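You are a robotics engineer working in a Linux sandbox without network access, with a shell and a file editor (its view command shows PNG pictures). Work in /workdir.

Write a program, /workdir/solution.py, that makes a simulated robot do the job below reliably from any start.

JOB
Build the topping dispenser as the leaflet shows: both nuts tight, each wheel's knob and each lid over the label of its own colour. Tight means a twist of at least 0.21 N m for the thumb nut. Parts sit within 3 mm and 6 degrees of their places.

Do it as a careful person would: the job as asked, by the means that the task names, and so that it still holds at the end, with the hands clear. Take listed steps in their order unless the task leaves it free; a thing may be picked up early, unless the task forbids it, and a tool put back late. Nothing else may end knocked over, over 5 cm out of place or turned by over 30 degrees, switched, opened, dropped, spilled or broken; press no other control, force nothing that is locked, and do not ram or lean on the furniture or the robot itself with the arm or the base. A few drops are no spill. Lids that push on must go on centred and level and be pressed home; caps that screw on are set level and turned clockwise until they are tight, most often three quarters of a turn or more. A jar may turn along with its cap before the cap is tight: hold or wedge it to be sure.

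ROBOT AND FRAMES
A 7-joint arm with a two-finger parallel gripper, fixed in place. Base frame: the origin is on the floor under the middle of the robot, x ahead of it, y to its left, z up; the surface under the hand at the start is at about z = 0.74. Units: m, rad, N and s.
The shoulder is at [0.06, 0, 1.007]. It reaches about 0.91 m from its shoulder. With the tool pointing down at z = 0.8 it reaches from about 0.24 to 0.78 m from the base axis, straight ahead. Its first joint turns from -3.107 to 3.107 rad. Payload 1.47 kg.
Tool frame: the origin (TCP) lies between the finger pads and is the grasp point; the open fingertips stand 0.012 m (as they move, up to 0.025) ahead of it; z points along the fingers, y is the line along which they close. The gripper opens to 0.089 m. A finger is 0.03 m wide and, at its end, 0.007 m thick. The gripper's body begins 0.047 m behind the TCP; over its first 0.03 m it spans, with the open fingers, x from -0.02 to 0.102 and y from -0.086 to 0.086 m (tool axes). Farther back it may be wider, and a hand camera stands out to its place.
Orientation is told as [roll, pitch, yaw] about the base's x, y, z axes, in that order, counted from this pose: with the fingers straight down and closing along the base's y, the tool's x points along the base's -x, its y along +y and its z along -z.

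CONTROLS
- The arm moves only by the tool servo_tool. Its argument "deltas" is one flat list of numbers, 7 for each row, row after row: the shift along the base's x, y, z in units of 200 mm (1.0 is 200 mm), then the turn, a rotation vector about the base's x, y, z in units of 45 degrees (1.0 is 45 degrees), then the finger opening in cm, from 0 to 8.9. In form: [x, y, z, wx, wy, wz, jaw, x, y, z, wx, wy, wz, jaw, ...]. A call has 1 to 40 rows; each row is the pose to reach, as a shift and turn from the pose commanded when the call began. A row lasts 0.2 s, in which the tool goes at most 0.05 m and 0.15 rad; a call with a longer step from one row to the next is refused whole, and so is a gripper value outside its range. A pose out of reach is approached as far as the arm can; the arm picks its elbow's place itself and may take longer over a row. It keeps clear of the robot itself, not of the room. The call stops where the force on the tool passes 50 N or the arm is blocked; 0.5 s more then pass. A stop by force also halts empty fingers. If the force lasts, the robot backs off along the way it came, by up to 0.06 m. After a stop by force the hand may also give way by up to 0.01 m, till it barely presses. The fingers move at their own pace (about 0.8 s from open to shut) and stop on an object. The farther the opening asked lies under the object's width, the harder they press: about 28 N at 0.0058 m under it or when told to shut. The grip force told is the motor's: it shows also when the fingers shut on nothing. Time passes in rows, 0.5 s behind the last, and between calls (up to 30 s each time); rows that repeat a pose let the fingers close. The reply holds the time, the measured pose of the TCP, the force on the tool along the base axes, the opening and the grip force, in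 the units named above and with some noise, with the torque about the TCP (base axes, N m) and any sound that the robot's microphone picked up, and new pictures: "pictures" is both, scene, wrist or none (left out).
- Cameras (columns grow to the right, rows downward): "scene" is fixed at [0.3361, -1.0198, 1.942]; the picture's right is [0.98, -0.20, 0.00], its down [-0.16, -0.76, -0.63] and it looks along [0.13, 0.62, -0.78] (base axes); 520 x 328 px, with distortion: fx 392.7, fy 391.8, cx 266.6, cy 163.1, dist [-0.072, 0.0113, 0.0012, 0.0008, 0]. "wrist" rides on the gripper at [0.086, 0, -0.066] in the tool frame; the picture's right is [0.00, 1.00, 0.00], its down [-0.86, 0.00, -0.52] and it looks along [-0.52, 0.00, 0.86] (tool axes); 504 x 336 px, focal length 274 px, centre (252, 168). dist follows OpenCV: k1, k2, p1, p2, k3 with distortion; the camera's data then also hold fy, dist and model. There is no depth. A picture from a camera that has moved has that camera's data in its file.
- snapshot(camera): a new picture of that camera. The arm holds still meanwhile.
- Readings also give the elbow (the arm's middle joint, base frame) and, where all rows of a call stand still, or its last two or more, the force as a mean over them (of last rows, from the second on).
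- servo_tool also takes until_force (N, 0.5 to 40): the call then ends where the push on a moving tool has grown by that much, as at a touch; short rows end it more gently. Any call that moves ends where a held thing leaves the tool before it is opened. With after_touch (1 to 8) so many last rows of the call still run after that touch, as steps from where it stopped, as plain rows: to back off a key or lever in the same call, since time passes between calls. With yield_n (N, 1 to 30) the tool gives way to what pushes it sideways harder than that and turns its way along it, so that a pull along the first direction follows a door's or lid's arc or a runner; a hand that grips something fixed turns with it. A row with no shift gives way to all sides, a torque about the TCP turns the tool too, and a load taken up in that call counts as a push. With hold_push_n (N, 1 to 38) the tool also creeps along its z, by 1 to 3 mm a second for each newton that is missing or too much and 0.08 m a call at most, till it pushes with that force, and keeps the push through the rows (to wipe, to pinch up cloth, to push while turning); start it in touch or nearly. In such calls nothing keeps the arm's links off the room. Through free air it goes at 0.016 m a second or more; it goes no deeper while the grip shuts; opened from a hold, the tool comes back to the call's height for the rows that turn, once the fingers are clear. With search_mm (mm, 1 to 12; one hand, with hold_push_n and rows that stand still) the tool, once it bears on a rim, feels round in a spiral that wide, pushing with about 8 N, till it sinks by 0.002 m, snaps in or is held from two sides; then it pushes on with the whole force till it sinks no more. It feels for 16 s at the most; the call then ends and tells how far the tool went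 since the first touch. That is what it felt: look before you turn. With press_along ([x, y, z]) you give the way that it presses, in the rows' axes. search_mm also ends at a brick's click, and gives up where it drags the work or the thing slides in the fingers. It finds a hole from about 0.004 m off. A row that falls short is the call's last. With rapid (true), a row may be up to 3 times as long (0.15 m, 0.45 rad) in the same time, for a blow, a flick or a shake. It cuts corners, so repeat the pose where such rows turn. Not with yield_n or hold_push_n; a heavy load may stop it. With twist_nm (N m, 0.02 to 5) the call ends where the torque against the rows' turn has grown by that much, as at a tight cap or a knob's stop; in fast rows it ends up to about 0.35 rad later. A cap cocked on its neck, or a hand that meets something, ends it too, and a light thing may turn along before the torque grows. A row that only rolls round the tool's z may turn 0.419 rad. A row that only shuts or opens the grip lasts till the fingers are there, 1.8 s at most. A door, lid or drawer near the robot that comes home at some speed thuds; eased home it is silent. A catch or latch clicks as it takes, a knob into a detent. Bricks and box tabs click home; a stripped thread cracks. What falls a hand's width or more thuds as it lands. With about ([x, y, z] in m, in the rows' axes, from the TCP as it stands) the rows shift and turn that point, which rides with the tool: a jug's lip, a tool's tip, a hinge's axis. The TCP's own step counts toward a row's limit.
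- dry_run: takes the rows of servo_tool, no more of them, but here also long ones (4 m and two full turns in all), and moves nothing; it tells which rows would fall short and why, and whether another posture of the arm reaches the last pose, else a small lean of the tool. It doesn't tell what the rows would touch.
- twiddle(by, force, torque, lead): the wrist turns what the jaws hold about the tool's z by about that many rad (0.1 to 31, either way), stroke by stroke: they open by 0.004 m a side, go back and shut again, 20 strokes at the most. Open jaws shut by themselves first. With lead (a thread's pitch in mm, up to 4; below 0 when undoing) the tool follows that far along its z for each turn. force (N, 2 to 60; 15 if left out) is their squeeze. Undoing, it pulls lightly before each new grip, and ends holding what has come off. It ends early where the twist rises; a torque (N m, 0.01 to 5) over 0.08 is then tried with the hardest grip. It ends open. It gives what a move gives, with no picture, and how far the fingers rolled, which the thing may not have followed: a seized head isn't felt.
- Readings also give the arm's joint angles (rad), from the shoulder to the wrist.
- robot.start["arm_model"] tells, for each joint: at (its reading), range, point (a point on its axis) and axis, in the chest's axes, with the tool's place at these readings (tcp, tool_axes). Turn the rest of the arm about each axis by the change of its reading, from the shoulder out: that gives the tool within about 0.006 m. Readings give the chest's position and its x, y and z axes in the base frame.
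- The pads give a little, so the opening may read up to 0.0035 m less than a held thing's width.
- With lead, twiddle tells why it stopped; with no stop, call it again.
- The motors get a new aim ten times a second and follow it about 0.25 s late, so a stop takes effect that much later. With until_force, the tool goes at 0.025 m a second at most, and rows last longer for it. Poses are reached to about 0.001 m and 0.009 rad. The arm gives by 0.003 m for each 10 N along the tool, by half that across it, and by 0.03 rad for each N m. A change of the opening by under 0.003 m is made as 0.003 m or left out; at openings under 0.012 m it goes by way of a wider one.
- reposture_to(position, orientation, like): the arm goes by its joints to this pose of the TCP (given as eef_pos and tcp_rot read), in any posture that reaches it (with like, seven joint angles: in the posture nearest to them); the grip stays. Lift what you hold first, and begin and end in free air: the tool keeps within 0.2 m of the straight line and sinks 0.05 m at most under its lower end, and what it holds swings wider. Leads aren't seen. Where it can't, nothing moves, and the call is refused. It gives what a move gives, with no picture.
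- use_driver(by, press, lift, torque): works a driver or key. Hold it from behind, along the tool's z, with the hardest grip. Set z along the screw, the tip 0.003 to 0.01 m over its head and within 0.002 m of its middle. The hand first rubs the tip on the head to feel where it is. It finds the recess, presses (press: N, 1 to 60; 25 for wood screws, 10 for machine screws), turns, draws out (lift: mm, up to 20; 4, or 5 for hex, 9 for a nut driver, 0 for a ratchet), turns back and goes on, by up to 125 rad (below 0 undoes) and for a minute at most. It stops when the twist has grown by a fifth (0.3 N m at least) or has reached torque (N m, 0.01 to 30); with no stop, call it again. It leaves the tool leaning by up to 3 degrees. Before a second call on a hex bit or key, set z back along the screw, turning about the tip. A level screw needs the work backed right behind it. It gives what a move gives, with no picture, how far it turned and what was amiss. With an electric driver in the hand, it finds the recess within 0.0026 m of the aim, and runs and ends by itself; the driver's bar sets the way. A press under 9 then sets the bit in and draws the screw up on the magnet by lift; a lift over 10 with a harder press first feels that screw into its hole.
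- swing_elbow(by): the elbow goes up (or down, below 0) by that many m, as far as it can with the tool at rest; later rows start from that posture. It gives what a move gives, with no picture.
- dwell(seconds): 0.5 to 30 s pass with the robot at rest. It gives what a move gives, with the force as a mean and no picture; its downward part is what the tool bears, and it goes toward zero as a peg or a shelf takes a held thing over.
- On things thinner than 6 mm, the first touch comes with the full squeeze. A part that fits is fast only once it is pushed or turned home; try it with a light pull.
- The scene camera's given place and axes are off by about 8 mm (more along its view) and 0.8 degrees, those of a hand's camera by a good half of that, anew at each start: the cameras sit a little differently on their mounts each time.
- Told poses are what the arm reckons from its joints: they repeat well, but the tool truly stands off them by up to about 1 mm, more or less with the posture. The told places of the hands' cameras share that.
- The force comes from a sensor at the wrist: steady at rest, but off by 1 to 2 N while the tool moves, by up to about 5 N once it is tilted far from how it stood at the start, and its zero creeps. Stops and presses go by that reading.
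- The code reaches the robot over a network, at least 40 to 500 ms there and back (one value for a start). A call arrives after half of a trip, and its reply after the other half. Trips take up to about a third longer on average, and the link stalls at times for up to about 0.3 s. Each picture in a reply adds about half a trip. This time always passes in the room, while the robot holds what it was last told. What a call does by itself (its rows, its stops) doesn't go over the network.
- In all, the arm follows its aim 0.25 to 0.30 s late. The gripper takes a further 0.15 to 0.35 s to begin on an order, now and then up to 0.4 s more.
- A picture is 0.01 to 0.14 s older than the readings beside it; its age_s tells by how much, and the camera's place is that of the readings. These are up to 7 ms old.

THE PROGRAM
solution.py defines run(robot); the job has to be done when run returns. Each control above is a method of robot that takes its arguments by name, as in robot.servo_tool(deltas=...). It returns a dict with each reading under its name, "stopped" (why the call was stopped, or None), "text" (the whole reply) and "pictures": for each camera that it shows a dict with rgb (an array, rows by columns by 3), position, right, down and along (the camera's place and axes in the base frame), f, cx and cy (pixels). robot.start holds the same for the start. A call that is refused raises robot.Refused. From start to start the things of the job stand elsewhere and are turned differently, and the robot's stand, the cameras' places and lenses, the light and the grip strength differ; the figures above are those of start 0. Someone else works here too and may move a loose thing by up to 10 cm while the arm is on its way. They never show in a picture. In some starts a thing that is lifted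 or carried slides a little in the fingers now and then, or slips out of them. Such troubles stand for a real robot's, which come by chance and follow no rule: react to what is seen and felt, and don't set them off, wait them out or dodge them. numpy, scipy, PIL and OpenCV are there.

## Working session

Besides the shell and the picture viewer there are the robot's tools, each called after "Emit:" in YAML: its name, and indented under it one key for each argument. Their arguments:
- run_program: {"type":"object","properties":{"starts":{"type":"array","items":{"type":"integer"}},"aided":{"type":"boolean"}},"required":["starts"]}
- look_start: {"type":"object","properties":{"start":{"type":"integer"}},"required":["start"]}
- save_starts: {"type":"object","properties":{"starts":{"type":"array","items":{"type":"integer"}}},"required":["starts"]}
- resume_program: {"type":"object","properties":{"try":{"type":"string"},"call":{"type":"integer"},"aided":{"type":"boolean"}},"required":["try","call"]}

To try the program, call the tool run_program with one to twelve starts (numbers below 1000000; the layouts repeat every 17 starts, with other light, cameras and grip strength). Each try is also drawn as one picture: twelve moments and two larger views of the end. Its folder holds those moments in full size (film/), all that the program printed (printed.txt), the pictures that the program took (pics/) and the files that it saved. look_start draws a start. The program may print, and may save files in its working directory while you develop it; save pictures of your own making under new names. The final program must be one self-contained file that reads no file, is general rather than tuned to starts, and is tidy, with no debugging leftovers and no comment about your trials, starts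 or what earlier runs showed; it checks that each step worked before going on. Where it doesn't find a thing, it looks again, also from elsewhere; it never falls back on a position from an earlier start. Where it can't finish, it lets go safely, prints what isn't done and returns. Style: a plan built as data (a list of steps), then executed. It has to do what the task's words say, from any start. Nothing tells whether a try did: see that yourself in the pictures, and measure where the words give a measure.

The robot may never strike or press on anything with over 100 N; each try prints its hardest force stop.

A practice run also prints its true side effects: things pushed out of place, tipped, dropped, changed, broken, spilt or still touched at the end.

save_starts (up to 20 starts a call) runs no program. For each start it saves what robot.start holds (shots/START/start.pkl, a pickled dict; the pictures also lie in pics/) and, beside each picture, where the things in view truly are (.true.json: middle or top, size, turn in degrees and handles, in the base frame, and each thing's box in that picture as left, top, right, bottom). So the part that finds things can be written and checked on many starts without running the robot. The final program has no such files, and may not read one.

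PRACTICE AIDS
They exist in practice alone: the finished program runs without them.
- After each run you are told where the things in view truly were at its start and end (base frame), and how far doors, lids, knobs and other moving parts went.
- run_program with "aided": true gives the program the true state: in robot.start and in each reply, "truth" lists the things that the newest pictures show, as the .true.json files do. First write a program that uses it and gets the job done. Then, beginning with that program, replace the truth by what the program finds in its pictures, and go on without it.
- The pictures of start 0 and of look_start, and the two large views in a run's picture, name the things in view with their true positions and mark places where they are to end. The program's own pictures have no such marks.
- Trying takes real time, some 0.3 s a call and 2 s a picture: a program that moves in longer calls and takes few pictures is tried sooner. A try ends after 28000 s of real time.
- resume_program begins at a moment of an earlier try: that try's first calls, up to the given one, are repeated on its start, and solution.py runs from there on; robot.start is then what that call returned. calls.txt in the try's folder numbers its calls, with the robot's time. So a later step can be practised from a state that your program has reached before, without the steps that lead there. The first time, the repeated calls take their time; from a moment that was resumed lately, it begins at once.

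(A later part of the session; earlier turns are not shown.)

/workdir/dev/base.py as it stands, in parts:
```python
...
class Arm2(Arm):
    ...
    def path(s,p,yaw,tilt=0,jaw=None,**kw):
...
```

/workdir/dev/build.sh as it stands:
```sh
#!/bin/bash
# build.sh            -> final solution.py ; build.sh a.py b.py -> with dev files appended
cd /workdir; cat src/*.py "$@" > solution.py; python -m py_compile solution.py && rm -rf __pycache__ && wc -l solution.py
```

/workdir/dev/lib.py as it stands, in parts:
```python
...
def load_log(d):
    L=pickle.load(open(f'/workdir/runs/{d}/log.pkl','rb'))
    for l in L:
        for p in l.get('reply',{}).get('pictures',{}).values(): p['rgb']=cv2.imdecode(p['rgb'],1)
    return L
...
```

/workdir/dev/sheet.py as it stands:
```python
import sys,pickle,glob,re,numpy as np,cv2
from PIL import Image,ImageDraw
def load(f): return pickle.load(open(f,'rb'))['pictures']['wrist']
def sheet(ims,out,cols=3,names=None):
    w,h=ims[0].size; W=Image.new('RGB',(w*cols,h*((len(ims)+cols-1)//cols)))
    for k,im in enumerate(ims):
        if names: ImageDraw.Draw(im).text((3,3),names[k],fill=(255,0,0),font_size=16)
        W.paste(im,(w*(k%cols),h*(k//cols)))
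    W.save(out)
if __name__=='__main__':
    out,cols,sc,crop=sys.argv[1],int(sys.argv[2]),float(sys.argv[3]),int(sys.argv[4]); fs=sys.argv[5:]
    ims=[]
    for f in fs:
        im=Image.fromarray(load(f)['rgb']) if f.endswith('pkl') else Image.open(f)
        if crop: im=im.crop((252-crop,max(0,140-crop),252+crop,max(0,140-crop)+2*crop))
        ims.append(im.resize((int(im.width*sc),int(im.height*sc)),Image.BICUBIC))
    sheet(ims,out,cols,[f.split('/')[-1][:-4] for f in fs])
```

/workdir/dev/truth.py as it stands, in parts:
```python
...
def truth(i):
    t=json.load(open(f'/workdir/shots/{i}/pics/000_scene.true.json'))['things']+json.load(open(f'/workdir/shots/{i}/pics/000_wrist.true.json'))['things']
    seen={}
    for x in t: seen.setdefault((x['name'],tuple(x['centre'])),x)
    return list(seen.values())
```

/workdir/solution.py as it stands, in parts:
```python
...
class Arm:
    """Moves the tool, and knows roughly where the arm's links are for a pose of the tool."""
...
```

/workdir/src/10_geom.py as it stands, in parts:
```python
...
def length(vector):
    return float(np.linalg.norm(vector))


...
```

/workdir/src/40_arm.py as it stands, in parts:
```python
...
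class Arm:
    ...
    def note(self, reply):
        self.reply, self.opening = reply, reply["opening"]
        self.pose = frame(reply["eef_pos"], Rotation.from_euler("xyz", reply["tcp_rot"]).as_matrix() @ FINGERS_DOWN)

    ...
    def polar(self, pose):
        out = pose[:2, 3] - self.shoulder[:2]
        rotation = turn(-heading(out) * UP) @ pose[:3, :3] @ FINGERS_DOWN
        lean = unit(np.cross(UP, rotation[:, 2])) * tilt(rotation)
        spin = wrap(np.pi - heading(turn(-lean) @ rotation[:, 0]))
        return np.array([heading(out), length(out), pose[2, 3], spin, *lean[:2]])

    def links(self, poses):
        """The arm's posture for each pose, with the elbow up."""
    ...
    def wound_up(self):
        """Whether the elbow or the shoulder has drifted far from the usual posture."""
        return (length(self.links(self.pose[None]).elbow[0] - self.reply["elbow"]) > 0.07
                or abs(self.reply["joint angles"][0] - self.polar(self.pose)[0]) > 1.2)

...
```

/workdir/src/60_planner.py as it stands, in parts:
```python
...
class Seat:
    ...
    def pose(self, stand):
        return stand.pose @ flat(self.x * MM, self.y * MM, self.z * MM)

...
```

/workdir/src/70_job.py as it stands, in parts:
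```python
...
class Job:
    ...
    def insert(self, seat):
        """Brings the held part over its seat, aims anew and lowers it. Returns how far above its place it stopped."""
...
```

```bash
cd /workdir && cat src/70*.py src/80*.py
```

```text
# ---------------------------------------------------------------- the job

NUT_TORQUE, NUT_PITCH = 0.3, 1.25
ON_THE_TABLE = (0, 8 * MM, 16 * MM)


class Job:
    def __init__(self, robot):
        self.arm, self.scene = Arm(robot), Scene()
        self.planner = Planner(self.arm, self.scene)
        self.held, self.grasp, self.in_hand = None, None, None
        self.focus, self.seat, self.filled = None, None, {}

    # ---- moving and looking

    def go(self, goal):
        if self.held:
            self.arm.move(self.planner.carrying_route(goal, self.held, carry(self.in_hand, self.held.kind.shape.filling)))
        else:
            self.arm.move(self.planner.route(goal))

    def back_off(self, by=HOVER):
        self.arm.move_to(backed_off(self.arm.aim, by))

    def straighten_up(self):
        """Raises the hand above everything and brings the arm into its usual posture."""
        bearing, radius, z, spin, *_ = self.arm.polar(self.arm.pose)
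        height = self.scene.table + 0.37
        self.arm.move(self.arm.line(self.arm.aim, shifted(self.arm.aim, (height - z) * UP), 0.04))
        self.arm.unwind(self.arm.pose_at(bearing, np.clip(radius, 0.4, 0.55), height, np.clip(spin, -90 * DEG, 90 * DEG)))

    def overlook(self, bearing, way, radius):
        """A picture from high up, looking round the shoulder one way or the other."""
        pose = self.arm.pose_at(bearing, radius, self.scene.table + 0.31, way * 90 * DEG, 0, -4 * DEG)
        self.go(pose @ frame(rotation=turn(12 * DEG * LEFT)))
        if self.arm.jaw < Arm.OPEN:
            self.arm.set_jaw(Arm.OPEN)
        return self.arm.look()

    def look_at(self, point, distance, angles):
        """Pictures with the point in their middle. Each has the hand's spin, and a nod toward looking straight down."""
        views = []
        for spin, nod in angles[::self.ways()[0]]:
            rotation = self.arm.pose_at(heading(point - self.arm.shoulder), 0, 0, spin * DEG)[:3, :3] @ turn(nod * DEG * LEFT)
            pose = frame(point - rotation @ carry(self.arm.eye.mount, distance * unit(UP - 0.15 * LEFT)), rotation)
            self.go(self.planner.lifted(pose))
            views.append(self.arm.look())
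        return views

    def ways(self):
        """The two ways in which the camera can be turned, the nearer one first."""
        return (1, -1) if self.arm.reply["joint angles"][6] > 0 else (-1, 1)

    def sweep(self, offset=0):
        middle = heading(self.scene.stand.middle - self.arm.shoulder)
        return [self.overlook(middle + way * (angle + offset) * DEG, way, 0.58 + 0.03 * way)
                for way in self.ways() for angle in range(-66, 50, 22)]

    def look_round(self, point):
        bearing, radius = self.arm.polar(frame(point, FINGERS_DOWN))[:2]
        radius = np.clip(radius, 0.42, 0.59)
        return [self.overlook(bearing + way * back / radius, way, radius + out)
                for way in self.ways() for back, out in ((-0.26, 0), (-0.16, 0.06), (-0.08, -0.06), (0.03, 0))]

    def glance(self, hover, kind):
        """A second picture from beside the pose; it takes in the near end of a long part."""
        inward = np.sign(hover[:3, 1] @ (self.arm.shoulder - hover[:3, 3]))
        self.go(self.planner.lifted(hover @ frame((max(kind.shape.filling[:, 0].max() - 0.07, 0), 0.05 * inward, -0.03))))
        return self.arm.look()

    # ---- finding things

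    def find_stand(self):
        ahead = self.arm.polar(self.arm.pose)[0]
        for way, angle in itertools.product(self.ways(), (-15, -40, 10, -65, 35, -90, 60)):
            self.scene.things = []
            view = self.overlook(ahead + way * angle * DEG, way, 0.5)
            for stand in self.scene.sightings(self.scene.chart_of([view], view.pose[:3, 3], 0.8), STAND)[:1]:
                stand.mounted, self.scene.stand, self.scene.things = True, stand, [stand]
                angles = (150, 20), (80, 0), (10, 20), (-40, -10), (-90, 25), (-150, 0)
                if self.scene.calibrate(self.look_at(stand.middle, 0.27, angles)) > 0.7:
                    return
        raise Trouble("the stand is not to be seen")

    def find_parts(self):
        views = []
        for offset in (0, 11):
            views += self.sweep(offset)
            self.scene.take_stock(views)
            if not self.scene.missing():
                return
        self.comb(views)

    def search(self, point):
        """Looks again, first round the point and then everywhere, till all parts are accounted for."""
        views = self.look_round(point)
        self.scene.review(views)
        if self.seat and self.seat.kind in self.scene.missing():
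            self.examine([Thing(self.seat.kind, self.seat.releases(self.scene.stand)[0])], views, GOOD_FIT)
        self.hunt(views, point, 0.2, ON_THE_TABLE)
        along = np.clip(carry(inverse(self.scene.stand.pose), point)[0], -0.12, 0.12)
        self.hunt_on_dispenser(views, along)
        if self.scene.missing():
            views += self.sweep()
            self.scene.review(views)
            self.comb(views)

    def comb(self, views):
        """Searches all of the table and the dispenser for the parts that are missing."""
        middle = heading(self.scene.stand.middle - self.arm.shoulder)
        for angle, radius in itertools.product((0, 28, -28, 56, -56), (0.4, 0.72)):
            self.hunt(views, self.arm.pose_at(middle + angle * DEG, radius, 0, 0)[:3, 3], 0.19, ON_THE_TABLE)
        for along in (-0.12, 0, 0.12):
            self.hunt_on_dispenser(views, along)
        if self.scene.missing():
            raise Trouble(f"not found: {', '.join(kind.name for kind in self.scene.missing())}")

    def hunt_on_dispenser(self, views, along):
        top = max(thing.points[:, 2].max() for thing in self.scene.built()) - self.scene.table
        self.hunt(views, carry(self.scene.stand.pose, (along, 0, 0)), 0.07, np.arange(24 * MM, top + 8 * MM, 8 * MM))

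    def hunt(self, views, centre, reach, rises):
        for kind in self.scene.missing():
            while self.scene.lacking(kind) and self.examine(self.scene.rummage(kind, views, centre, reach, rises), views):
                pass

    def examine(self, guesses, views, least=FAIR_FIT):
        """Looks closely at the likeliest guesses. Returns whether one of them is a missing part."""
        rated = [thing for merit, thing in self.scene.weigh(guesses, views) if merit > least]
        for _ in range(2):
            if not rated:
                break
            kind, middle, height = rated[0].kind, rated[0].middle, rated[0].points[:, 2].min() - self.scene.table
            here = [thing for thing in rated if length(thing.middle - middle) < 0.04]
            rated = [thing for thing in rated if thing not in here]
            close = self.look_at(middle, 0.28 if kind.long else 0.2, ((150, 10), (60, 0), (-20, 20), (-110, 0)))
            rises = np.add(ON_THE_TABLE, max(height - 8 * MM, 0))
            for merit, thing in self.scene.weigh(here[:8] + self.scene.rummage(kind, close, middle, 0.03, rises), views + close)[:1]:
                self.scene.settle(thing, views + close)
                if merit > GOOD_FIT - 0.05 and thing.station in self.scene.lacking(kind):
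                    self.scene.things.append(thing)
                    return True
        return False

    # ---- taking and moving parts

    def surround(self, thing, tool, opening):
        """Brings the open fingers to this pose in the thing's frame, after a last look at the thing."""
        kind, self.focus = thing.kind, thing.middle
        if self.arm.wound_up():
            self.straighten_up()
        self.arm.jaw, hover = opening, backed_off(thing.pose @ tool)
        views = [self.glance(hover, kind)] if kind in (TRAY, GRATE) else []
        self.go(hover)
        doubt = spread(2, 1, 1, 2) if kind is BRIDGE else spread(2, 0, 0, 3 * (kind is not NUT or tilt(thing.pose) > 30 * DEG))
        pose, share = self.scene.fit(thing, views + [self.arm.look()], doubt, reaches=(5, 3, 2, 2))
        if share < FAIR_FIT - 0.2 * self.planner.whim:
            raise self.lose(thing, "is not where it was")
        thing.pose, tool = pose, pose @ tool
        if self.arm.feel_to(tool, 6, backed_off(tool, HOVER - 5 * MM)) > 2.5 * MM:
            raise self.lose(thing, "could not be reached: the hand met something")

    def lose(self, thing, reason):
        """Forgets where the thing is, so that it will be looked for."""
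        self.scene.things, self.focus = self.scene.without(thing), thing.middle
        return Trouble(f"the {thing.kind.name} {reason}")

    def pick(self, thing, grasp):
        self.surround(thing, grasp.tool, grasp.width + PLAY)
        self.arm.set_jaw(grasp.width - 10 * MM)
        if abs(self.arm.opening - grasp.width + MM) > 3.5 * MM:
            raise self.lose(thing, "was not between the fingers")
        self.held, self.grasp, self.in_hand = thing, grasp, inverse(grasp.tool)
        if thing.gap(self.scene.built()) > 3 * MM:
            self.back_off(LIFT)
        elif self.arm.feel_to(backed_off(self.arm.aim, LIFT), 12) > 5 * MM:
            self.let_go()
            raise self.lose(thing, "is stuck")

    def let_go(self):
        self.held.pose, self.held = self.arm.pose @ self.in_hand, None
        self.arm.set_jaw(self.grasp.width + PLAY)

    def check_grip(self, view):
        """Measures how the part sits in the fingers; it may have slid or swivelled between the pads."""
        thing, camera = self.held, inverse(view.pose) @ view.tool
        pivot, doubt = fingertip(self.grasp.width) * UP, np.r_[3 * MM, MM, 3 * MM, DEG, 4 * DEG, DEG]

        def fit(aside, down, swivel):
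            return fit_edges([(view, thing.kind.shape, ())], lambda x: [camera @ nudged(self.in_hand, x, pivot)], doubt,
                             (8, 6, 4, 3, 2, 2), (aside * MM, 0, down * MM, 0, swivel * DEG, 0))[:2]

        step, share = fit(0, 0, 0)
        slides = itertools.product((-5, 0, 5), (0, 5, 10), (-8, 0, 8)) if share < 0.6 else ((-5, 0, 0), (5, 0, 0), (0, 5, 0))
        farther = max(itertools.starmap(fit, slides), key=lambda result: result[1])
        if farther[1] > share + 0.06:
            step, share = farther
        if share < POOR_FIT or not self.arm.squeezing:
            raise Trouble(f"the {thing.kind.name} has slipped in the fingers")
        self.in_hand = nudged(self.in_hand, step, pivot)
        thing.pose = view.tool @ self.in_hand
        return share

    def lower(self, place):
        """Sets the held part down and lets go. A part that is let go askew has to be looked for afterwards."""
        thing, tool = self.held, shifted(place @ inverse(self.in_hand), -1.5 * MM * UP)
        self.focus = carry(place, thing.kind.shape.middle)
        if self.arm.feel_to(tool, 3, backed_off(tool, LIFT - 5 * MM)) > 12 * MM:
            self.scene.bare &= ~self.scene.covered([Thing(thing.kind, place)], 0.02)
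            raise Trouble(f"something is in the way where the {thing.kind.name} was to be put down")
        self.let_go()
        if tilt(place) > DEG:
            self.scene.things.remove(thing)
        else:
            thing.pose = flat(*thing.pose[:2, 3], place[2, 3], heading(thing.pose[:, 0]))
        self.back_off()

    def rearrange(self, shift):
        thing = shift.thing
        if shift.grasp:
            self.pick(thing, shift.grasp)
            self.go(backed_off(shift.place @ shift.grasp.tool, LIFT))
            self.check_grip(self.arm.look())
            self.lower(shift.place)
        else:
            way = difference(thing.pose, shift.place)[0]
            self.surround(thing, inverse(thing.pose) @ shift.tool, shift.opening)
            self.scene.things.remove(thing)
            self.focus = thing.middle + way
            self.arm.feel_to(shifted(self.arm.aim, way + 0.01 * unit(way)), 12)
            self.arm.move_to(shifted(self.arm.aim, -0.008 * unit(way)))
            self.back_off()
        if self.scene.missing():
            self.search(self.focus)

    def fetch(self, seat):
        """Takes a part for the seat in hand, in a grasp that it can be mounted with."""
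        for _ in range(7):
            choices = [thing for thing in self.scene.loose() if seat.takes(thing)]
            onward = self.planner.seating_costs(seat, self.scene.without(*choices))
            thing = min(choices, key=lambda each: (each.gap(self.scene.built()) > 3 * MM, self.planner.best_grasp(each, onward)[0],
                                                   self.planner.best_grasp(each)[0]))
            cost, grasp = self.planner.best_grasp(thing, onward)
            if np.isfinite(cost):
                return self.pick(thing, grasp)
            self.rearrange(self.planner.remedy(thing, onward))
        raise Trouble(f"there is no way to take the {seat.kind.name}")

    def bring_forward(self, seats):
        """Parks those parts elsewhere that the growing dispenser would cut off from the hand."""
        for thing in self.scene.loose():
            last = max(i for i, seat in enumerate(seats) if seat.takes(thing))
            future = [Thing(seat.kind, seat.pose(self.scene.stand)) for seat in seats[:last]]
            fixed = self.scene.without(*self.scene.loose()) + future
            if thing in self.scene.things and not np.isfinite(self.planner.costs(thing.kind, thing.pose, fixed)).any():
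                self.rearrange(self.planner.remedy(thing, self.planner.seating_costs(seats[last], fixed), future))
                return self.bring_forward(seats)

    # ---- mounting

    def insert(self, seat):
        """Brings the held part over its seat, aims anew and lowers it. Returns how far above its place it stopped."""
        kind, others = seat.kind, self.scene.without(self.held)
        tools = seat.releases(self.scene.stand) @ inverse(self.in_hand)
        turning = np.abs(self.arm.links(tools).spin - self.arm.reply["joint angles"][6])
        which = np.argmin(self.planner.strain(tools, self.grasp.width, others) + 0.02 * turning)
        self.go(shifted(tools[which], (kind.entry + 25) * MM * UP))
        self.focus, view = tools[which, :3, 3], self.arm.look()
        self.check_grip(view)
        self.scene.follow_dispenser([view])
        tool = seat.releases(self.scene.stand)[which] @ inverse(self.in_hand)
        if self.planner.room(tool[None], self.grasp.width + PLAY, others)[0] < -MM:
            raise Trouble(f"the {kind.name} has slid too far in the fingers")
        beyond = 0 if kind is GRATE else 4 * MM
        self.arm.move_to(shifted(tool, (kind.entry + 6) * MM * UP))
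        high = self.arm.feel_to(shifted(tool, -beyond * UP), 4) - beyond
        if kind.push and high > 1.8 * MM:
            self.arm.press(kind.push, search_mm=3.0)
        if kind in (HOPPER, LID):
            self.arm.press(kind.push)
            if 1.5 * MM < self.arm.pose[2, 3] - tool[2, 3] < (kind.entry - 2) * MM:
                self.arm.press(35)
        return self.arm.pose[2, 3] - tool[2, 3]

    def set_in(self, seat):
        """Fetches a part, puts it in the seat and opens the fingers."""
        self.seat = seat
        self.fetch(seat)
        thing = self.held
        for _ in range(3):
            if self.insert(seat) < 0.5 * seat.kind.entry * MM:
                self.let_go()
                return thing
            self.back_off(0.035)
        raise Trouble(f"the {seat.kind.name} does not go in")

    def confirm(self, seat, thing):
        """Draws the hand back and measures whether the part sits in its place."""
        self.back_off()
        thing.pose[2, 3] = seat.pose(self.scene.stand)[2, 3]
        views = [self.arm.look(), self.glance(self.arm.aim, thing.kind)]
        self.scene.follow_dispenser(views)
        thing.pose, share = self.scene.fit(thing, views, spread(2, 3, 2, 2), (frame(), flat(z=4 * MM)), (5, 4, 3, 2, 2))
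        if share < POOR_FIT or not seat.holds(thing, self.scene.stand):
            raise self.lose(thing, "does not sit in its place")
        thing.mounted, self.filled[seat], self.seat = True, thing, None

    def mount(self, seat):
        self.confirm(seat, self.set_in(seat))

    def screw_on(self, seat):
        """Sets a nut on its stud, runs it down and tightens it. One that is on the stud already is first eased off."""
        foot = seat.pose(self.scene.stand)[:3, 3]
        nut = next((nut for nut in self.scene.loose(NUT) if length(nut.pose[:3, 3] - foot - 4 * MM * UP) < 7 * MM), None)
        if nut:
            grasp = self.planner.best_grasp(nut, self.planner.seating_costs(seat, self.scene.without(nut)))[1]
            self.surround(nut, grasp.tool, grasp.width + PLAY)
            self.twiddle(-3.0, 2 * NUT_TORQUE)
        else:
            nut = self.set_in(seat)
        height = np.clip(nut.pose[2, 3] - foot[2], 0, NUT.drop * MM)
        for _ in range(5):
            tool = flat(*foot[:2], foot[2] + height) @ NUT.grasps[0].tool
            self.arm.move_to(frame(tool[:3, 3], turn(heading(-self.arm.aim[:, 0]) * UP) @ FINGERS_DOWN))
            stopped = self.twiddle(20.0, NUT_TORQUE)
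            if "torque" in stopped:
                return self.confirm(seat, nut)
            if "nothing" in stopped:
                break
            height = max(height - self.arm.reply["fingers rolled"] / (2 * np.pi) * NUT_PITCH * MM, 0)
        raise self.lose(nut, "does not get tight")

    def twiddle(self, angle, torque):
        stopped = self.arm.call("twiddle", by=angle, force=15.0, torque=torque, lead=float(np.copysign(NUT_PITCH, angle)))
        return stopped or ""

    def inspect(self):
        """Measures once more that every part which can be seen sits in its place."""
        views = self.look_round(self.scene.stand.middle)
        self.scene.follow_dispenser(views)
        for seat, thing in self.filled.items():
            pose, share = self.scene.fit(thing, views, spread(1, 1, 1, 1))
            if share > GOOD_FIT and not seat.holds(Thing(thing.kind, pose), self.scene.stand) or self.scene.gone(thing, views):
                print(f"The {seat.kind.name} at {seat.x} mm along the stand may have left its place.")

    # ---- when something goes wrong

    def empty_hand(self):
        if self.held:
            self.held.pose = self.arm.pose @ self.in_hand
        if self.held and self.arm.squeezing:
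            place = self.planner.refuge(self.held, inverse(self.in_hand), self.grasp.width)
            self.back_off(0.03)
            self.go(backed_off(place @ inverse(self.in_hand), LIFT))
            self.lower(place)
            return
        if self.held:
            self.lose(self.held, "fell")
            self.held = None
        elif self.arm.squeezing:
            self.arm.set_jaw(self.arm.opening + PLAY)
        if self.arm.pose[2, 3] < self.scene.table + 0.3:
            self.back_off()

    def recover(self):
        """Empties the hand and finds out anew where things are."""
        self.empty_hand()
        self.straighten_up()
        if self.focus is not None:
            self.search(self.focus)

    def withdraw(self):
        """Leaves the hand empty, open and well clear of everything."""
        self.empty_hand()
        self.straighten_up()
        self.arm.jaw = Arm.OPEN
        bearing, _, z, spin, *_ = self.arm.polar(self.arm.aim)
        self.go(self.arm.pose_at(bearing, 0.35, z, spin))


# ---------------------------------------------------------------- the plan, in the leaflet's order

BASE_SEATS = [Seat(TRAY, 0, 14), Seat(GRATE, 0, 17.5)]
UPPER_SEATS = [
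    Seat(BRIDGE, 0, 100),
    *(Seat(NUT, x, 108) for x in POSTS),
    *(Seat(CHUTE, x, 86) for x in STATIONS),
    *(Seat(WHEEL, x, 114.6, y=MIDLINE - 9) for x in STATIONS),
    *(Seat(HOPPER, x, 138) for x in STATIONS),
    *(Seat(LID, x, 229) for x in STATIONS),
]


def mounting(seats):
    return [(f"mount the {seat.kind.name} at {seat.x} mm along the stand", Job.screw_on if seat.kind is NUT else Job.mount, seat)
            for seat in seats]


PLAN = [
    ("raise the arm", Job.straighten_up),
    ("find the stand and read its labels", Job.find_stand),
    ("find the parts", Job.find_parts),
    *mounting(BASE_SEATS),
    ("bring forward the parts behind the stand", Job.bring_forward, UPPER_SEATS),
    *mounting(UPPER_SEATS),
    ("inspect the dispenser", Job.inspect),
]
ATTEMPTS = 6


def carry_out(job, title, action, *arguments):
    """Does one step, recovering and trying again where it goes wrong. Returns whether it got done."""
    for attempt in range(ATTEMPTS):
        job.planner.whim = min(0.15 * attempt, 0.5)
        try:
            if attempt and action is not Job.withdraw:
                job.recover()
            action(job, *arguments)
            return True
        except Trouble as trouble:
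            print(f"{title}: {trouble}")
    return False


def run(robot):
    job = Job(robot)
    left = list(itertools.dropwhile(lambda step: carry_out(job, *step), PLAN))
    carry_out(job, "withdraw the hand", Job.withdraw)
    print(f"Not done: {'; '.join(title for title, *_ in left)}." if left else "The dispenser is built.")
```

```bash
cd /workdir && cat dev/wrap.py dev/trace.py dev/lib.py dev/t_plan.py dev/t_rum.py dev/notes.sh
```

```text
# ================= dev only
import pickle, time, traceback
np.set_printoptions(precision=3, suppress=True, linewidth=200)
LOG = []
def show(p): return f'({p[0,3]*1000:.1f},{p[1,3]*1000:.1f},{p[2,3]*1000:.1f}) yaw {heading(p[:,0])/DEG:.1f} tilt {min(tilt(p),np.pi-tilt(p))/DEG:.1f}'
def _pack(r):
    r = dict(r)
    r['pictures'] = {k: {**p, 'rgb': cv2.imencode('.png', p['rgb'])[1]} for k, p in (r.get('pictures') or {}).items()}
    return r
class Rec:
    def __init__(s, robot):
        s.r = robot; s.start = robot.start; s.Refused = robot.Refused; s.n = 0; s.t0 = time.time(); s.npic = 0
        LOG.append(dict(n=0, name='start', kw={}, reply=_pack(robot.start), t=0, dt=0))
    def __getattr__(s, name):
        def call(**kw):
            t = time.time(); s.n += 1
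            r = getattr(s.r, name)(**kw)
            LOG.append(dict(n=s.n, name=name, kw=kw, reply=_pack(r), t=t - s.t0, dt=time.time() - t))
            return r
        return call
def save_log(): pickle.dump(LOG, open('log.pkl', 'wb'))
_run = run
def run(robot):
    global REC
    REC = Rec(robot); del LOG[1:]
    try: _run(REC)
    except Exception: traceback.print_exc(file=__import__('sys').stdout)
    finally:
        save_log()
        print('calls', REC.n, 'wall', round(time.time() - REC.t0), 'in calls', round(sum(l['dt'] for l in LOG)), 'in pictures', round(sum(l['dt'] for l in LOG if l['name'] == 'snapshot')), sum(l['name'] == 'snapshot' for l in LOG))


# ---- dev tracing
import functools
NOTE = open('note.txt', 'w')
def note(*a):
    print(f'[{REC.n}]', *a, file=NOTE, flush=True)
def delta(a, b):
    d = inverse(a) @ b
    return f'{np.round(d[:3,3]*1000,1)} {np.round(turn_vector(d)/DEG,1)}'
def hook(cls, name, after=None, before=None):
    if not hasattr(cls, name): return
    f = getattr(cls, name)
    @functools.wraps(f)
    def g(self, *a, **k):
        st = before(self, *a, **k) if before else None
        r = f(self, *a, **k)
        if after: after(self, r, st, *a, **k)
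        return r
    setattr(cls, name, g)
    for i, p in enumerate(PLAN):
        if p[1] is f: PLAN[i] = (p[0], g, *p[2:])
def extra(reply):
    skip = ('time_s', 'eef_pos', 'tcp_rot', 'joint angles', 'elbow', 'chest', 'gripper_force')
    return ' | '.join(l for l in reply['text'].split('\n') if not l.startswith(skip))
KINDS = {k.name: k for k in PARTS + (STAND, LEAFLET)}
SHAPES = {id(k.shape): n for n, k in KINDS.items()}
_init = Trouble.__init__
def _t(self, *a): _init(self, *a); note('TROUBLE', *a)
Trouble.__init__ = _t
hook(View, '__init__', lambda s, r, st, *a: setattr(s, 'n', REC.n))
def rec_fit(view, things, tag): LOG.append(dict(name='fit', n=view.n, dt=0, tag=tag, error=view.eye.error, items=[(t.kind.name, p) for t, p in things]))
def _fit(s, r, st, thing, views, *a, **k):
    if len(views) <= 2 and len(a) < 2:
        note('  fit', thing.kind.name, delta(thing.pose, r[0]), round(r[1], 2), '| in stand', show(inverse(s.stand.pose) @ r[0]) if s.stand else '')
        rec_fit(views[-1], [(thing, r[0])], 'fit')
hook(Scene, 'fit', _fit)
hook(Scene, 'calibrate', lambda s, r, st, v: note('cal', round(r, 2), delta(frame(), v[0].eye.error), show(s.stand.pose)))
hook(Scene, 'take_stock', lambda s, r, st, *v: note('stock missing', [k.name for k in s.missing()], 'leaflet' * any(t.kind is LEAFLET for t in s.things)))
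hook(Job, 'check_grip', lambda s, r, st, v: (note('  grip', s.held.kind.name, delta(frame(), s.in_hand @ inverse(st)), round(r, 2)), rec_fit(v, [(s.held, s.held.pose)], 'grip')), lambda s, v: s.in_hand)
hook(Job, 'check_dispenser', lambda s, r, st, v, *a: (note('  disp', delta(v.tool, r @ v.tool)), rec_fit(v, [(t, r @ t.pose) for t in s.scene.built()], 'disp')))
hook(Job, 'pick', lambda s, r, st, t, g: note('  picked', s.arm.opening, s.arm.reply['joint angles']), lambda s, t, g: note(' pick', t.kind.name, show(t.pose), 'cost', round(g.cost, 2), 'w', g.width, 'polar', s.arm.polar(t.pose @ g.tool)))
hook(Job, 'park', None, lambda s, t, *a: note(' PARK', t.kind.name))
def save_state(s):
    sc = s.scene
    LOG.append(dict(name='state', n=REC.n, dt=0, mount=s.arm.eye.mount, error=s.arm.eye.error, things=[(t.kind.name, t.pose, t.station, t.mounted) for t in sc.things],
                    attrs={k: getattr(sc, k) for k in ('table', 'grey', 'wood', 'labels')}, bare=np.packbits(sc.bare), chart=(sc.chart.low, sc.chart.size), jaw=s.arm.jaw))
    save_log()
hook(Job, 'mount', None, lambda s, seat: (note('MOUNT', seat.kind.name, seat.x, 't', s.arm.reply['time_s']), save_state(s)))
hook(Arm, 'feel_to', lambda s, r, st, g, f, *a: note('  feel short', round(r * 1000, 1), delta(g, s.pose), extra(s.reply)))
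hook(Arm, 'press', lambda s, r, st, *a, **k: note('  push', a, k, delta(st, s.pose), extra(s.reply)), lambda s, *a, **k: s.pose)
KNOWN = {'time_s', 'eef_pos', 'tcp_rot', 'contact_force', 'torque', 'opening', 'gripper_force', 'joint angles', 'elbow', 'chest position', 'chest axes', 'stopped', 'text', 'pictures', 'truth', 'mean force', "joints allow a turn about the tool's z of", 'arm_model'}
hook(Arm, 'note', lambda s, r, st, reply: (LOG[-1]['name'] == 'twiddle' or any(k not in KNOWN and not k.startswith('stopped in') for k in reply)) and note('  !!', LOG[-1]['name'], reply['time_s'], reply['eef_pos'], extra(reply)))
hook(Job, 'insert', lambda s, r, st, seat: note('  INSERTED', seat.kind.name, round(r * 1000, 1)))
hook(Job, 'recover', None, lambda s: (note(' RECOVER', s.held and s.held.kind.name, show(s.arm.pose), s.arm.opening), save_log()))
hook(Scene, 'review', lambda s, r, st, v: note('  review gone', [(t.kind.name, show(t.pose)) for t in st if t not in s.things], 'new', [(t.kind.name, show(t.pose)) for t in s.things if t not in st], 'missing', [k.name for k in s.missing()]), lambda s, v: list(s.things))
import sys,glob,pickle,time,json,re
sys.path.insert(0,'/workdir/dev')
for _f in sorted(glob.glob('/workdir/src/*.py')): exec(compile(open(_f).read(),_f,'exec'))
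from PIL import Image
from sheet import sheet
from truth import truth
np.set_printoptions(precision=3,suppress=True,linewidth=200)
def draw(v,items,sc=3,crop=True,others=()):
    im=cv2.resize(v.rgb,None,fx=sc,fy=sc,interpolation=cv2.INTER_CUBIC); pts=[]
    for shape,pose in items:
        t=Trace(v,shape,inverse(v.pose)@pose,others,2)
        if not len(t.pixels): continue
        off,cl=t.nearest_edges(1.2)
        for p,o,c in zip(t.pixels,off,cl):
            q=((p+.5)*sc-.5); cv2.circle(im,tuple((q*16).astype(int)),18,(0,255,0) if abs(o)<.8 and c>.3 else (255,0,0),-1,cv2.LINE_AA,4)
        pts.append(t.pixels)
    im=Image.fromarray(im)
    if crop and pts:
        P=np.vstack(pts); c=(P.min(0)+P.max(0))/2*sc; h=max(np.ptp(P,axis=0))*sc*.62
        im=im.crop((c[0]-h,c[1]-h,c[0]+h,c[1]+h))
    return im.resize((400,400),Image.BICUBIC) if crop else im
def show(p): return f'({p[0,3]*1000:.1f},{p[1,3]*1000:.1f},{p[2,3]*1000:.1f}) yaw {heading(p[:,0])/DEG:.1f} tilt {np.arccos(np.clip(abs(p[2,2]),0,1))/DEG:.1f}'
def load_log(d):
    L=pickle.load(open(f'/workdir/runs/{d}/log.pkl','rb'))
    for l in L:
        for p in l.get('reply',{}).get('pictures',{}).values(): p['rgb']=cv2.imdecode(p['rgb'],1)
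    return L
def log_views(d):
    L=load_log(d); s=L[0]['reply']
    tool=frame(s['eef_pos'],Rotation.from_euler('xyz',s['tcp_rot']).as_matrix()@FINGERS_DOWN)
    eye=Eye(inverse(tool)@camera_pose(s['pictures']['wrist'])); op=s['opening']; V=[]
    for l in L[1:]:
        if 'reply' not in l: continue
        op=l['reply'].get('opening',op)
        if 'wrist' in l['reply']['pictures']:
            v=View(l['reply']['pictures']['wrist'],eye,op); v.n=l['n']; v.truth=l['reply'].get('truth'); V.append(v)
    return L,eye,V
def plot(scene,size=480,extra=()):
    c=scene.chart; im=np.dstack([scene.bare*60+170]*3).astype(np.uint8); im=cv2.resize(im,None,fx=2,fy=2)
    for t in list(scene.things)+list(extra):
        col={None:(0,0,0),-80:(150,0,220),0:(255,120,0),80:(0,160,0)}[t.station]
        if t.kind is HOPPER: col=(0,100,255)
        for ce,h in t.kind.shape.boxes:
            P=carry(t.pose,ce+h*np.array(list(itertools.product((-1,1),repeat=3))))
            if t.kind is LEAFLET: P=P[1::2]
            cv2.polylines(im,[cv2.convexHull(((P[:,:2]-c.low)/c.CELL*2).astype(np.int32))],True,col,2)
    im=np.ascontiguousarray(im.transpose(1,0,2)[::-1,::-1]); k=size/max(im.shape); im=cv2.resize(im,None,fx=k,fy=k,interpolation=cv2.INTER_AREA)
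    out=Image.new('RGB',(size,size)); out.paste(Image.fromarray(im)); return out
def against_truth(scene,TT):
    out=[]
    for t in TT:
        k=[k for k in PARTS+(STAND,) if t['name'].endswith(k.name)]
        if not k: continue
        k=k[0]; c=[x for x in scene.things if x.kind is k]
        if not c: out.append('NO '+t['name']); continue
        x=min(c,key=lambda x:length(x.middle-t['centre'])); e=length(x.middle-t['centre'])*1000; a=wrap((heading(x.pose[:,0])-t['yaw']*DEG)*k.symmetry)/k.symmetry/DEG
        col={None:'',-80:'purple',0:'orange',80:'green'}[x.station]
        if e>2.2 or (abs(a)>2 and k is not NUT) or not t['name'].startswith(col): out.append(f"{t['name']} {e:.1f}mm {a:.0f}deg {col}")
    return out
exec(open('/workdir/dev/lib.py').read())
from types import SimpleNamespace as NS
for i in range(17):
    arm=Arm(NS(start=pickle.load(open(f'/workdir/shots/{i}/start.pkl','rb')))); s=Scene(); pl=Planner(arm,s)
    for t in truth(i):
        k=[k for k in PARTS+(STAND,) if t['name'].endswith(k.name)][0]
        s.things.append(Thing(k,flat(*t['centre'][:2],.752 if k is BRIDGE else .74,t['yaw']*DEG),mounted=k is STAND))
        if k is STAND: s.stand=s.things[-1]
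    seats=BASE_SEATS+UPPER_SEATS; order=[x.kind for x in seats]; out=[]; t0=time.time()
    for t in s.loose():
        last=max(j for j,x in enumerate(seats) if x.takes(t)); fut=[s.stand]+[Thing(x.kind,x.pose(s.stand)) for x in seats[:last]]
        later=[o for o in s.loose() if order.index(o.kind)>order.index(t.kind)]
        on=pl.seating_costs(seats[last],fut+later); c=pl.costs(t.kind,t.pose,fut+later); r=length((t.middle-arm.shoulder)[:2])
        if not np.isfinite(on.min()): out.append(f'{t.kind.name}:NOSEAT')
        if np.isfinite((c+on).min()): continue
        if np.isfinite(c.min()): out.append(f'{t.kind.name}({r:.2f}):park {c.min():.1f}'); continue
        if np.isfinite(pl.costs(t.kind,t.pose,fut).min()): out.append(f'{t.kind.name}({r:.2f}):BLOCKED'); continue
        if np.isfinite(pl.costs(t.kind,t.pose,s.without(t)).min()): out.append(f'{t.kind.name}({r:.2f}):EARLY'); continue
        if np.isfinite(pl.costs(t.kind,t.pose,[s.stand]).min()): out.append(f'{t.kind.name}({r:.2f}):EARLY+BLOCKED'); continue
        out.append(f'{t.kind.name}({r:.2f}):UNREACH {arm.links(t.pose@np.array([g.tool for g in t.kind.grasps]))[2].min():.3f}')
    print(i,' | '.join(out),round(time.time()-t0,1))
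import sys; sys.path.insert(0,'/workdir/dev')
from lib import *
KINDS={k.name:k for k in PARTS+(STAND,LEAFLET)}
def scene_from(L,eye,n):
    st=[l for l in L if l['name']=='state' and l['n']<=n][-1]; sc=Scene(); eye.error=st['error']
    sc.things=[Thing(KINDS[a],b,c,d) for a,b,c,d in st['things']]; sc.stand=sc.things[0]
    for k,v in st['attrs'].items(): setattr(sc,k,v)
    low,size=st['chart']; sc.chart=Chart([],low,low+1,sc.table); sc.chart.size=size; sc.bare=np.unpackbits(st['bare'])[:size.prod()].reshape(size[::-1])>0
    return sc
def say(G): return ' | '.join(f'{s:.2f} {np.round(t.middle*1000)} t{tilt(t.pose)/DEG:.0f}' for s,t in G)
def distinct(G,n=3):
    out=[]
    for s,t in G:
        if all(length(t.middle-u.middle)>.003 or abs(tilt(t.pose)-tilt(u.pose))>.1 for _,u in out): out.append((s,t))
    return out[:n]
if __name__=='__main__':
    ims=[]
    L,eye,V=log_views('010_start15'); sc=scene_from(L,eye,262); p=np.array([.6385,.0164,.8])
    sc.things.remove(min(sc.loose(HOPPER),key=lambda t:length(t.middle-p))); W=[v for v in V if 262<v.n<=281]
    t0=time.time(); G=sc.rummage(HOPPER,W,p,.2,(0,.008,.016)); print(round(time.time()-t0),say(distinct(G)))
    ims.append(draw(sc.best_views(G[0][1],W)[1],outlines([G[0][1]])))
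    for d,ns in (('011_start6',(170,178,187,196,214)),('011_start26',(218,227))):
        L,eye,V=log_views(d); eye.error=[l for l in L if l['name']=='fit'][-1]['error']
        lines=open(f'runs/{d}/note.txt').read().split('\n'); n0=[int(l[1:l.index(']')]) for l in lines if 'SWEEP' in l][0]
        S=[v for v in V if v.n>n0][:12]; sc=Scene(); sc.table=float(lines[0].split('(')[1].split(')')[0].split(',')[2])/1000
        X=[(n,eval(l[l.index('{'):])) for n in ns for l in lines if l.startswith(f'[{n}] CLOSE')]
        if d=='011_start6': X.append((214,dict(name='thumb nut',centre=[.59,-.015,.75],tilt=180)))
        for n,x in X:
            k=[k for k in PARTS if x['name'].endswith(k.name)][0]; c=np.array(x['centre']); print(x['name'],c,x['tilt'])
            t0=time.time(); G=sc.rummage(k,sc.best_views(Thing(k,frame(c)),S,8),c,.03,(0,.008,.016)); print('  far',round(time.time()-t0),say(distinct(G)))
            C=[v for v in V if v.n>n][:4]
            t0=time.time(); G=sc.rummage(k,C,c,.03,(0,.008,.016)); print('  near',round(time.time()-t0),say(distinct(G)))
            ims.append(draw(C[3],outlines([G[0][1]])))
    sheet(ims,'v/rum.png',3)
#!/bin/bash
sed -E 's/ \| joints allow a turn[^]]*\]//; s/the force on the tool changed by as much as was asked.*/TOUCH/; s/contact_force/F/; s/ \| torque: \[[^]]*\]//; s/  +/ /g' /workdir/runs/$1/note.txt | cut -c1-${2:-230}
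```

```bash
cd /workdir && dev/build.sh && cat dev/truth.py && python - <<'E'
import sys; sys.path.insert(0,'dev')
from truth import truth
for t in truth(1): print(t)
import pickle
s=pickle.load(open('shots/1/start.pkl','rb'))
print(s.keys()); print(s['arm_model'])
E
cat dev/t_elbow.py; ls runs
```

```text
1901 solution.py
import json,numpy as np
def truth(i):
    t=json.load(open(f'/workdir/shots/{i}/pics/000_scene.true.json'))['things']+json.load(open(f'/workdir/shots/{i}/pics/000_wrist.true.json'))['things']
    seen={}
    for x in t: seen.setdefault((x['name'],tuple(x['centre'])),x)
    return list(seen.values())
{'name': 'dispenser stand', 'centre': [0.502, -0.023, 0.801], 'size': [0.336, 0.124, 0.122], 'yaw': -86.0, 'tilt': 0, 'foot_top_z': [0.74, 0.862], 'box': [203, 155, 302, 219]}
{'name': 'crumb tray', 'centre': [0.488, -0.381, 0.748], 'size': [0.242, 0.058, 0.016], 'yaw': -83.0, 'tilt': 0, 'foot_top_z': [0.74, 0.756], 'box': [308, 214, 382, 256]}
{'name': 'tray grate', 'centre': [0.751, -0.398, 0.749], 'size': [0.235, 0.051, 0.018], 'yaw': 76.0, 'tilt': 0, 'foot_top_z': [0.74, 0.758], 'box': [345, 147, 407, 197]}
{'name': 'bridge plate', 'centre': [0.384, -0.046, 0.756], 'size': [0.326, 0.058, 0.008], 'yaw': -85.0, 'tilt': 0, 'foot_top_z': [0.752, 0.76], 'box': [195, 192, 289, 244]}
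{'name': 'chute', 'centre': [0.737, 0.346, 0.77], 'size': [0.052, 0.058, 0.06], 'yaw': -58.0, 'tilt': 0, 'foot_top_z': [0.74, 0.8], 'box': [189, 83, 204, 102]}
{'name': 'purple paddle wheel', 'centre': [0.383, -0.387, 0.757], 'size': [0.038, 0.086, 0.034], 'yaw': -92.0, 'tilt': 0, 'foot_top_z': [0.74, 0.774], 'box': [325, 251, 343, 278]}
{'name': 'hopper', 'centre': [0.645, 0.211, 0.789], 'size': [0.059, 0.065, 0.098], 'yaw': 138.0, 'tilt': 0, 'foot_top_z': [0.74, 0.838], 'box': [202, 108, 225, 139]}
{'name': 'purple hopper lid', 'centre': [0.65, 0.046, 0.752], 'size': [0.059, 0.065, 0.025], 'yaw': -121.0, 'tilt': 0, 'foot_top_z': [0.74, 0.765], 'box': [243, 135, 265, 154]}
{'name': 'chute', 'centre': [0.485, 0.396, 0.77], 'size': [0.052, 0.058, 0.06], 'yaw': -169.0, 'tilt': 0, 'foot_top_z': [0.74, 0.8], 'box': [141, 128, 160, 148]}
{'name': 'orange paddle wheel', 'centre': [0.391, -0.496, 0.757], 'size': [0.038, 0.086, 0.034], 'yaw': 45.0, 'tilt': 0, 'foot_top_z': [0.74, 0.774], 'box': [353, 269, 380, 286]}
{'name': 'hopper', 'centre': [0.558, 0.296, 0.789], 'size': [0.059, 0.065, 0.098], 'yaw': -81.0, 'tilt': 0, 'foot_top_z': [0.74, 0.838], 'box': [168, 117, 195, 147]}
{'name': 'orange hopper lid', 'centre': [0.343, 0.386, 0.752], 'size': [0.059, 0.065, 0.025], 'yaw': -146.0, 'tilt': 0, 'foot_top_z': [0.74, 0.765], 'box': [123, 166, 141, 183]}
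{'name': 'chute', 'centre': [0.363, 0.18, 0.77], 'size': [0.052, 0.058, 0.06], 'yaw': -107.0, 'tilt': 0, 'foot_top_z': [0.74, 0.8], 'box': [168, 179, 193, 204]}
{'name': 'green paddle wheel', 'centre': [0.367, -0.277, 0.757], 'size': [0.038, 0.086, 0.034], 'yaw': 161.0, 'tilt': 0, 'foot_top_z': [0.74, 0.774], 'box': [289, 241, 312, 264]}
{'name': 'hopper', 'centre': [0.53, 0.208, 0.789], 'size': [0.059, 0.065, 0.098], 'yaw': 162.0, 'tilt': 0, 'foot_top_z': [0.74, 0.838], 'box': [184, 132, 212, 164]}
{'name': 'green hopper lid', 'centre': [0.34, 0.298, 0.752], 'size': [0.059, 0.065, 0.025], 'yaw': -85.0, 'tilt': 0, 'foot_top_z': [0.74, 0.765], 'box': [140, 175, 163, 196]}
dict_keys(['stopped', 'text', 'time_s', 'eef_pos', 'tcp_rot', 'contact_force', 'torque', 'opening', 'gripper_force', 'joint angles', 'elbow', 'chest position', 'chest axes', 'pictures', 'arm_model'])
{'at': [0.71052, -0.20787, 0.02827, 1.90782, 0.00559, 1.44112, -2.40559], 'range': [[-3.05433, 3.05433], [-2.02458, 2.05949], [-3.05433, 3.05433], [-0.05236, 3.15905], [-3.05433, 3.05433], [-1.65806, 3.10669], [-3.05433, 3.05433]], 'point': [[0.06, 0.0, 0.0], [0.06, 0.0, 0.0], [0.0142, -0.0394, 0.2867], [0.0521, -0.0048, 0.2975], [0.3106, 0.2306, 0.3303], [0.3106, 0.2306, 0.3303], [0.3669, 0.2817, 0.2333]], 'axis': [[0.0, 0.0, 1.0], [-0.6522, 0.758, 0.0], [-0.1565, -0.1346, 0.9785], [-0.6729, 0.7397, -0.0058], [0.734, 0.6668, -0.1288], [-0.6724, 0.7402, -0.0003], [0.0006, 0.0002, -1.0]], 'slides': [False, False, False, False, False, False, False], 'tcp': [0.367, 0.2817, 0.0835], 'tool_axes': [[-1.0, -0.0014, -0.0006], [-0.0014, 1.0, 0.0002], [0.0006, 0.0002, -1.0]]}
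import sys; sys.path.insert(0,'/workdir/dev')
from lib import *
from types import SimpleNamespace as NS
for d in sys.argv[1:]:
    L=[l for l in load_log(d) if 'reply' in l]
    arm=Arm(NS(start=L[0]['reply'])); out=[]
    for l in L[3:]:
        r=l['reply']; arm.note(r); w,e,st,sp=arm.links(arm.pose[None]); q=r['joint angles']
        out.append((l['n'],length(e[0]-r['elbow']),q[0]-arm.polar(arm.pose)[0],q[2],q[4],sp[0]-q[6],r['elbow'][2]))
    o=np.array(out); print(d,'max abs',np.abs(o).max(0)[1:],'p90',np.percentile(np.abs(o),90,axis=0)[1:],'min elbow z',o[:,6].min()); print(o[::25,1].round(2))
002_start1
003_start0
004_start0
005_start0
006_start0
007_start0
008_start0
008_start10
008_start13
008_start5
009_start0
009_start15
010_start15
010_start2
010_start3
011_start26
011_start6
```

```bash
cd /workdir && cat > dev/t_elbow.py <<'E'
import sys; sys.path.insert(0,'/workdir/dev')
from lib import *
from types import SimpleNamespace as NS
for d in sys.argv[1:]:
    L=[l for l in load_log(d) if 'reply' in l]
    arm=Arm(NS(start=L[0]['reply'])); out=[]
    for l in L[3:]:
        r=l['reply']; arm.note(r); P=arm.links(arm.pose[None]); q=r['joint angles']
        out.append((l['n'],length(P.elbow[0]-r['elbow']),q[0]-arm.polar(arm.pose)[0],q[2],q[4],P.spin[0]-q[6],r['elbow'][2],P.bend[0],q[5],P.stretch[0],arm.wound_up()))
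    o=np.array(out); print(d,'max abs',np.abs(o).max(0)[1:6],'p90',np.percentile(np.abs(o),90,axis=0)[1:6],'min elbow z',o[:,6].min(),'wound',o[:,10].mean())
    o=o[np.argsort(o[:,8])]; print('q6  ',o[::len(o)//10,8].round(2)); print('bend',o[::len(o)//10,7].round(2))
E
python dev/t_elbow.py 010_start2 010_start3 011_start6
```

```text
010_start2 max abs [0.071 0.967 1.051 0.672 6.047] p90 [0.037 0.491 0.539 0.271 0.13 ] min elbow z 1.0719 wound 0.010958904109589041
q6   [0.28 0.7  0.86 0.93 1.04 1.1  1.18 1.22 1.3  1.37 1.54]
bend [0.28 0.65 0.76 0.8  0.86 0.89 0.93 0.96 1.07 0.99 1.11]
010_start3 max abs [0.23  1.376 1.271 0.592 6.117] p90 [0.05  0.48  0.565 0.376 0.197] min elbow z 1.052 wound 0.0626865671641791
q6   [0.4  0.68 0.84 0.92 0.98 1.05 1.12 1.19 1.29 1.36 1.46]
bend [0.46 0.62 0.74 0.76 0.83 0.86 0.9  0.93 0.96 0.98 1.  ]
011_start6 max abs [0.219 2.603 2.405 1.557 3.465] p90 [0.122 1.287 1.407 1.119 0.527] min elbow z 1.0891 wound 0.24347826086956523
q6   [-1.1   0.79  0.97  1.13  1.31  1.33  1.39  1.45  1.53  1.65]
bend [-0.6   0.73  0.82  0.91  1.07  0.99  0.87  0.89  1.08  1.11]
```

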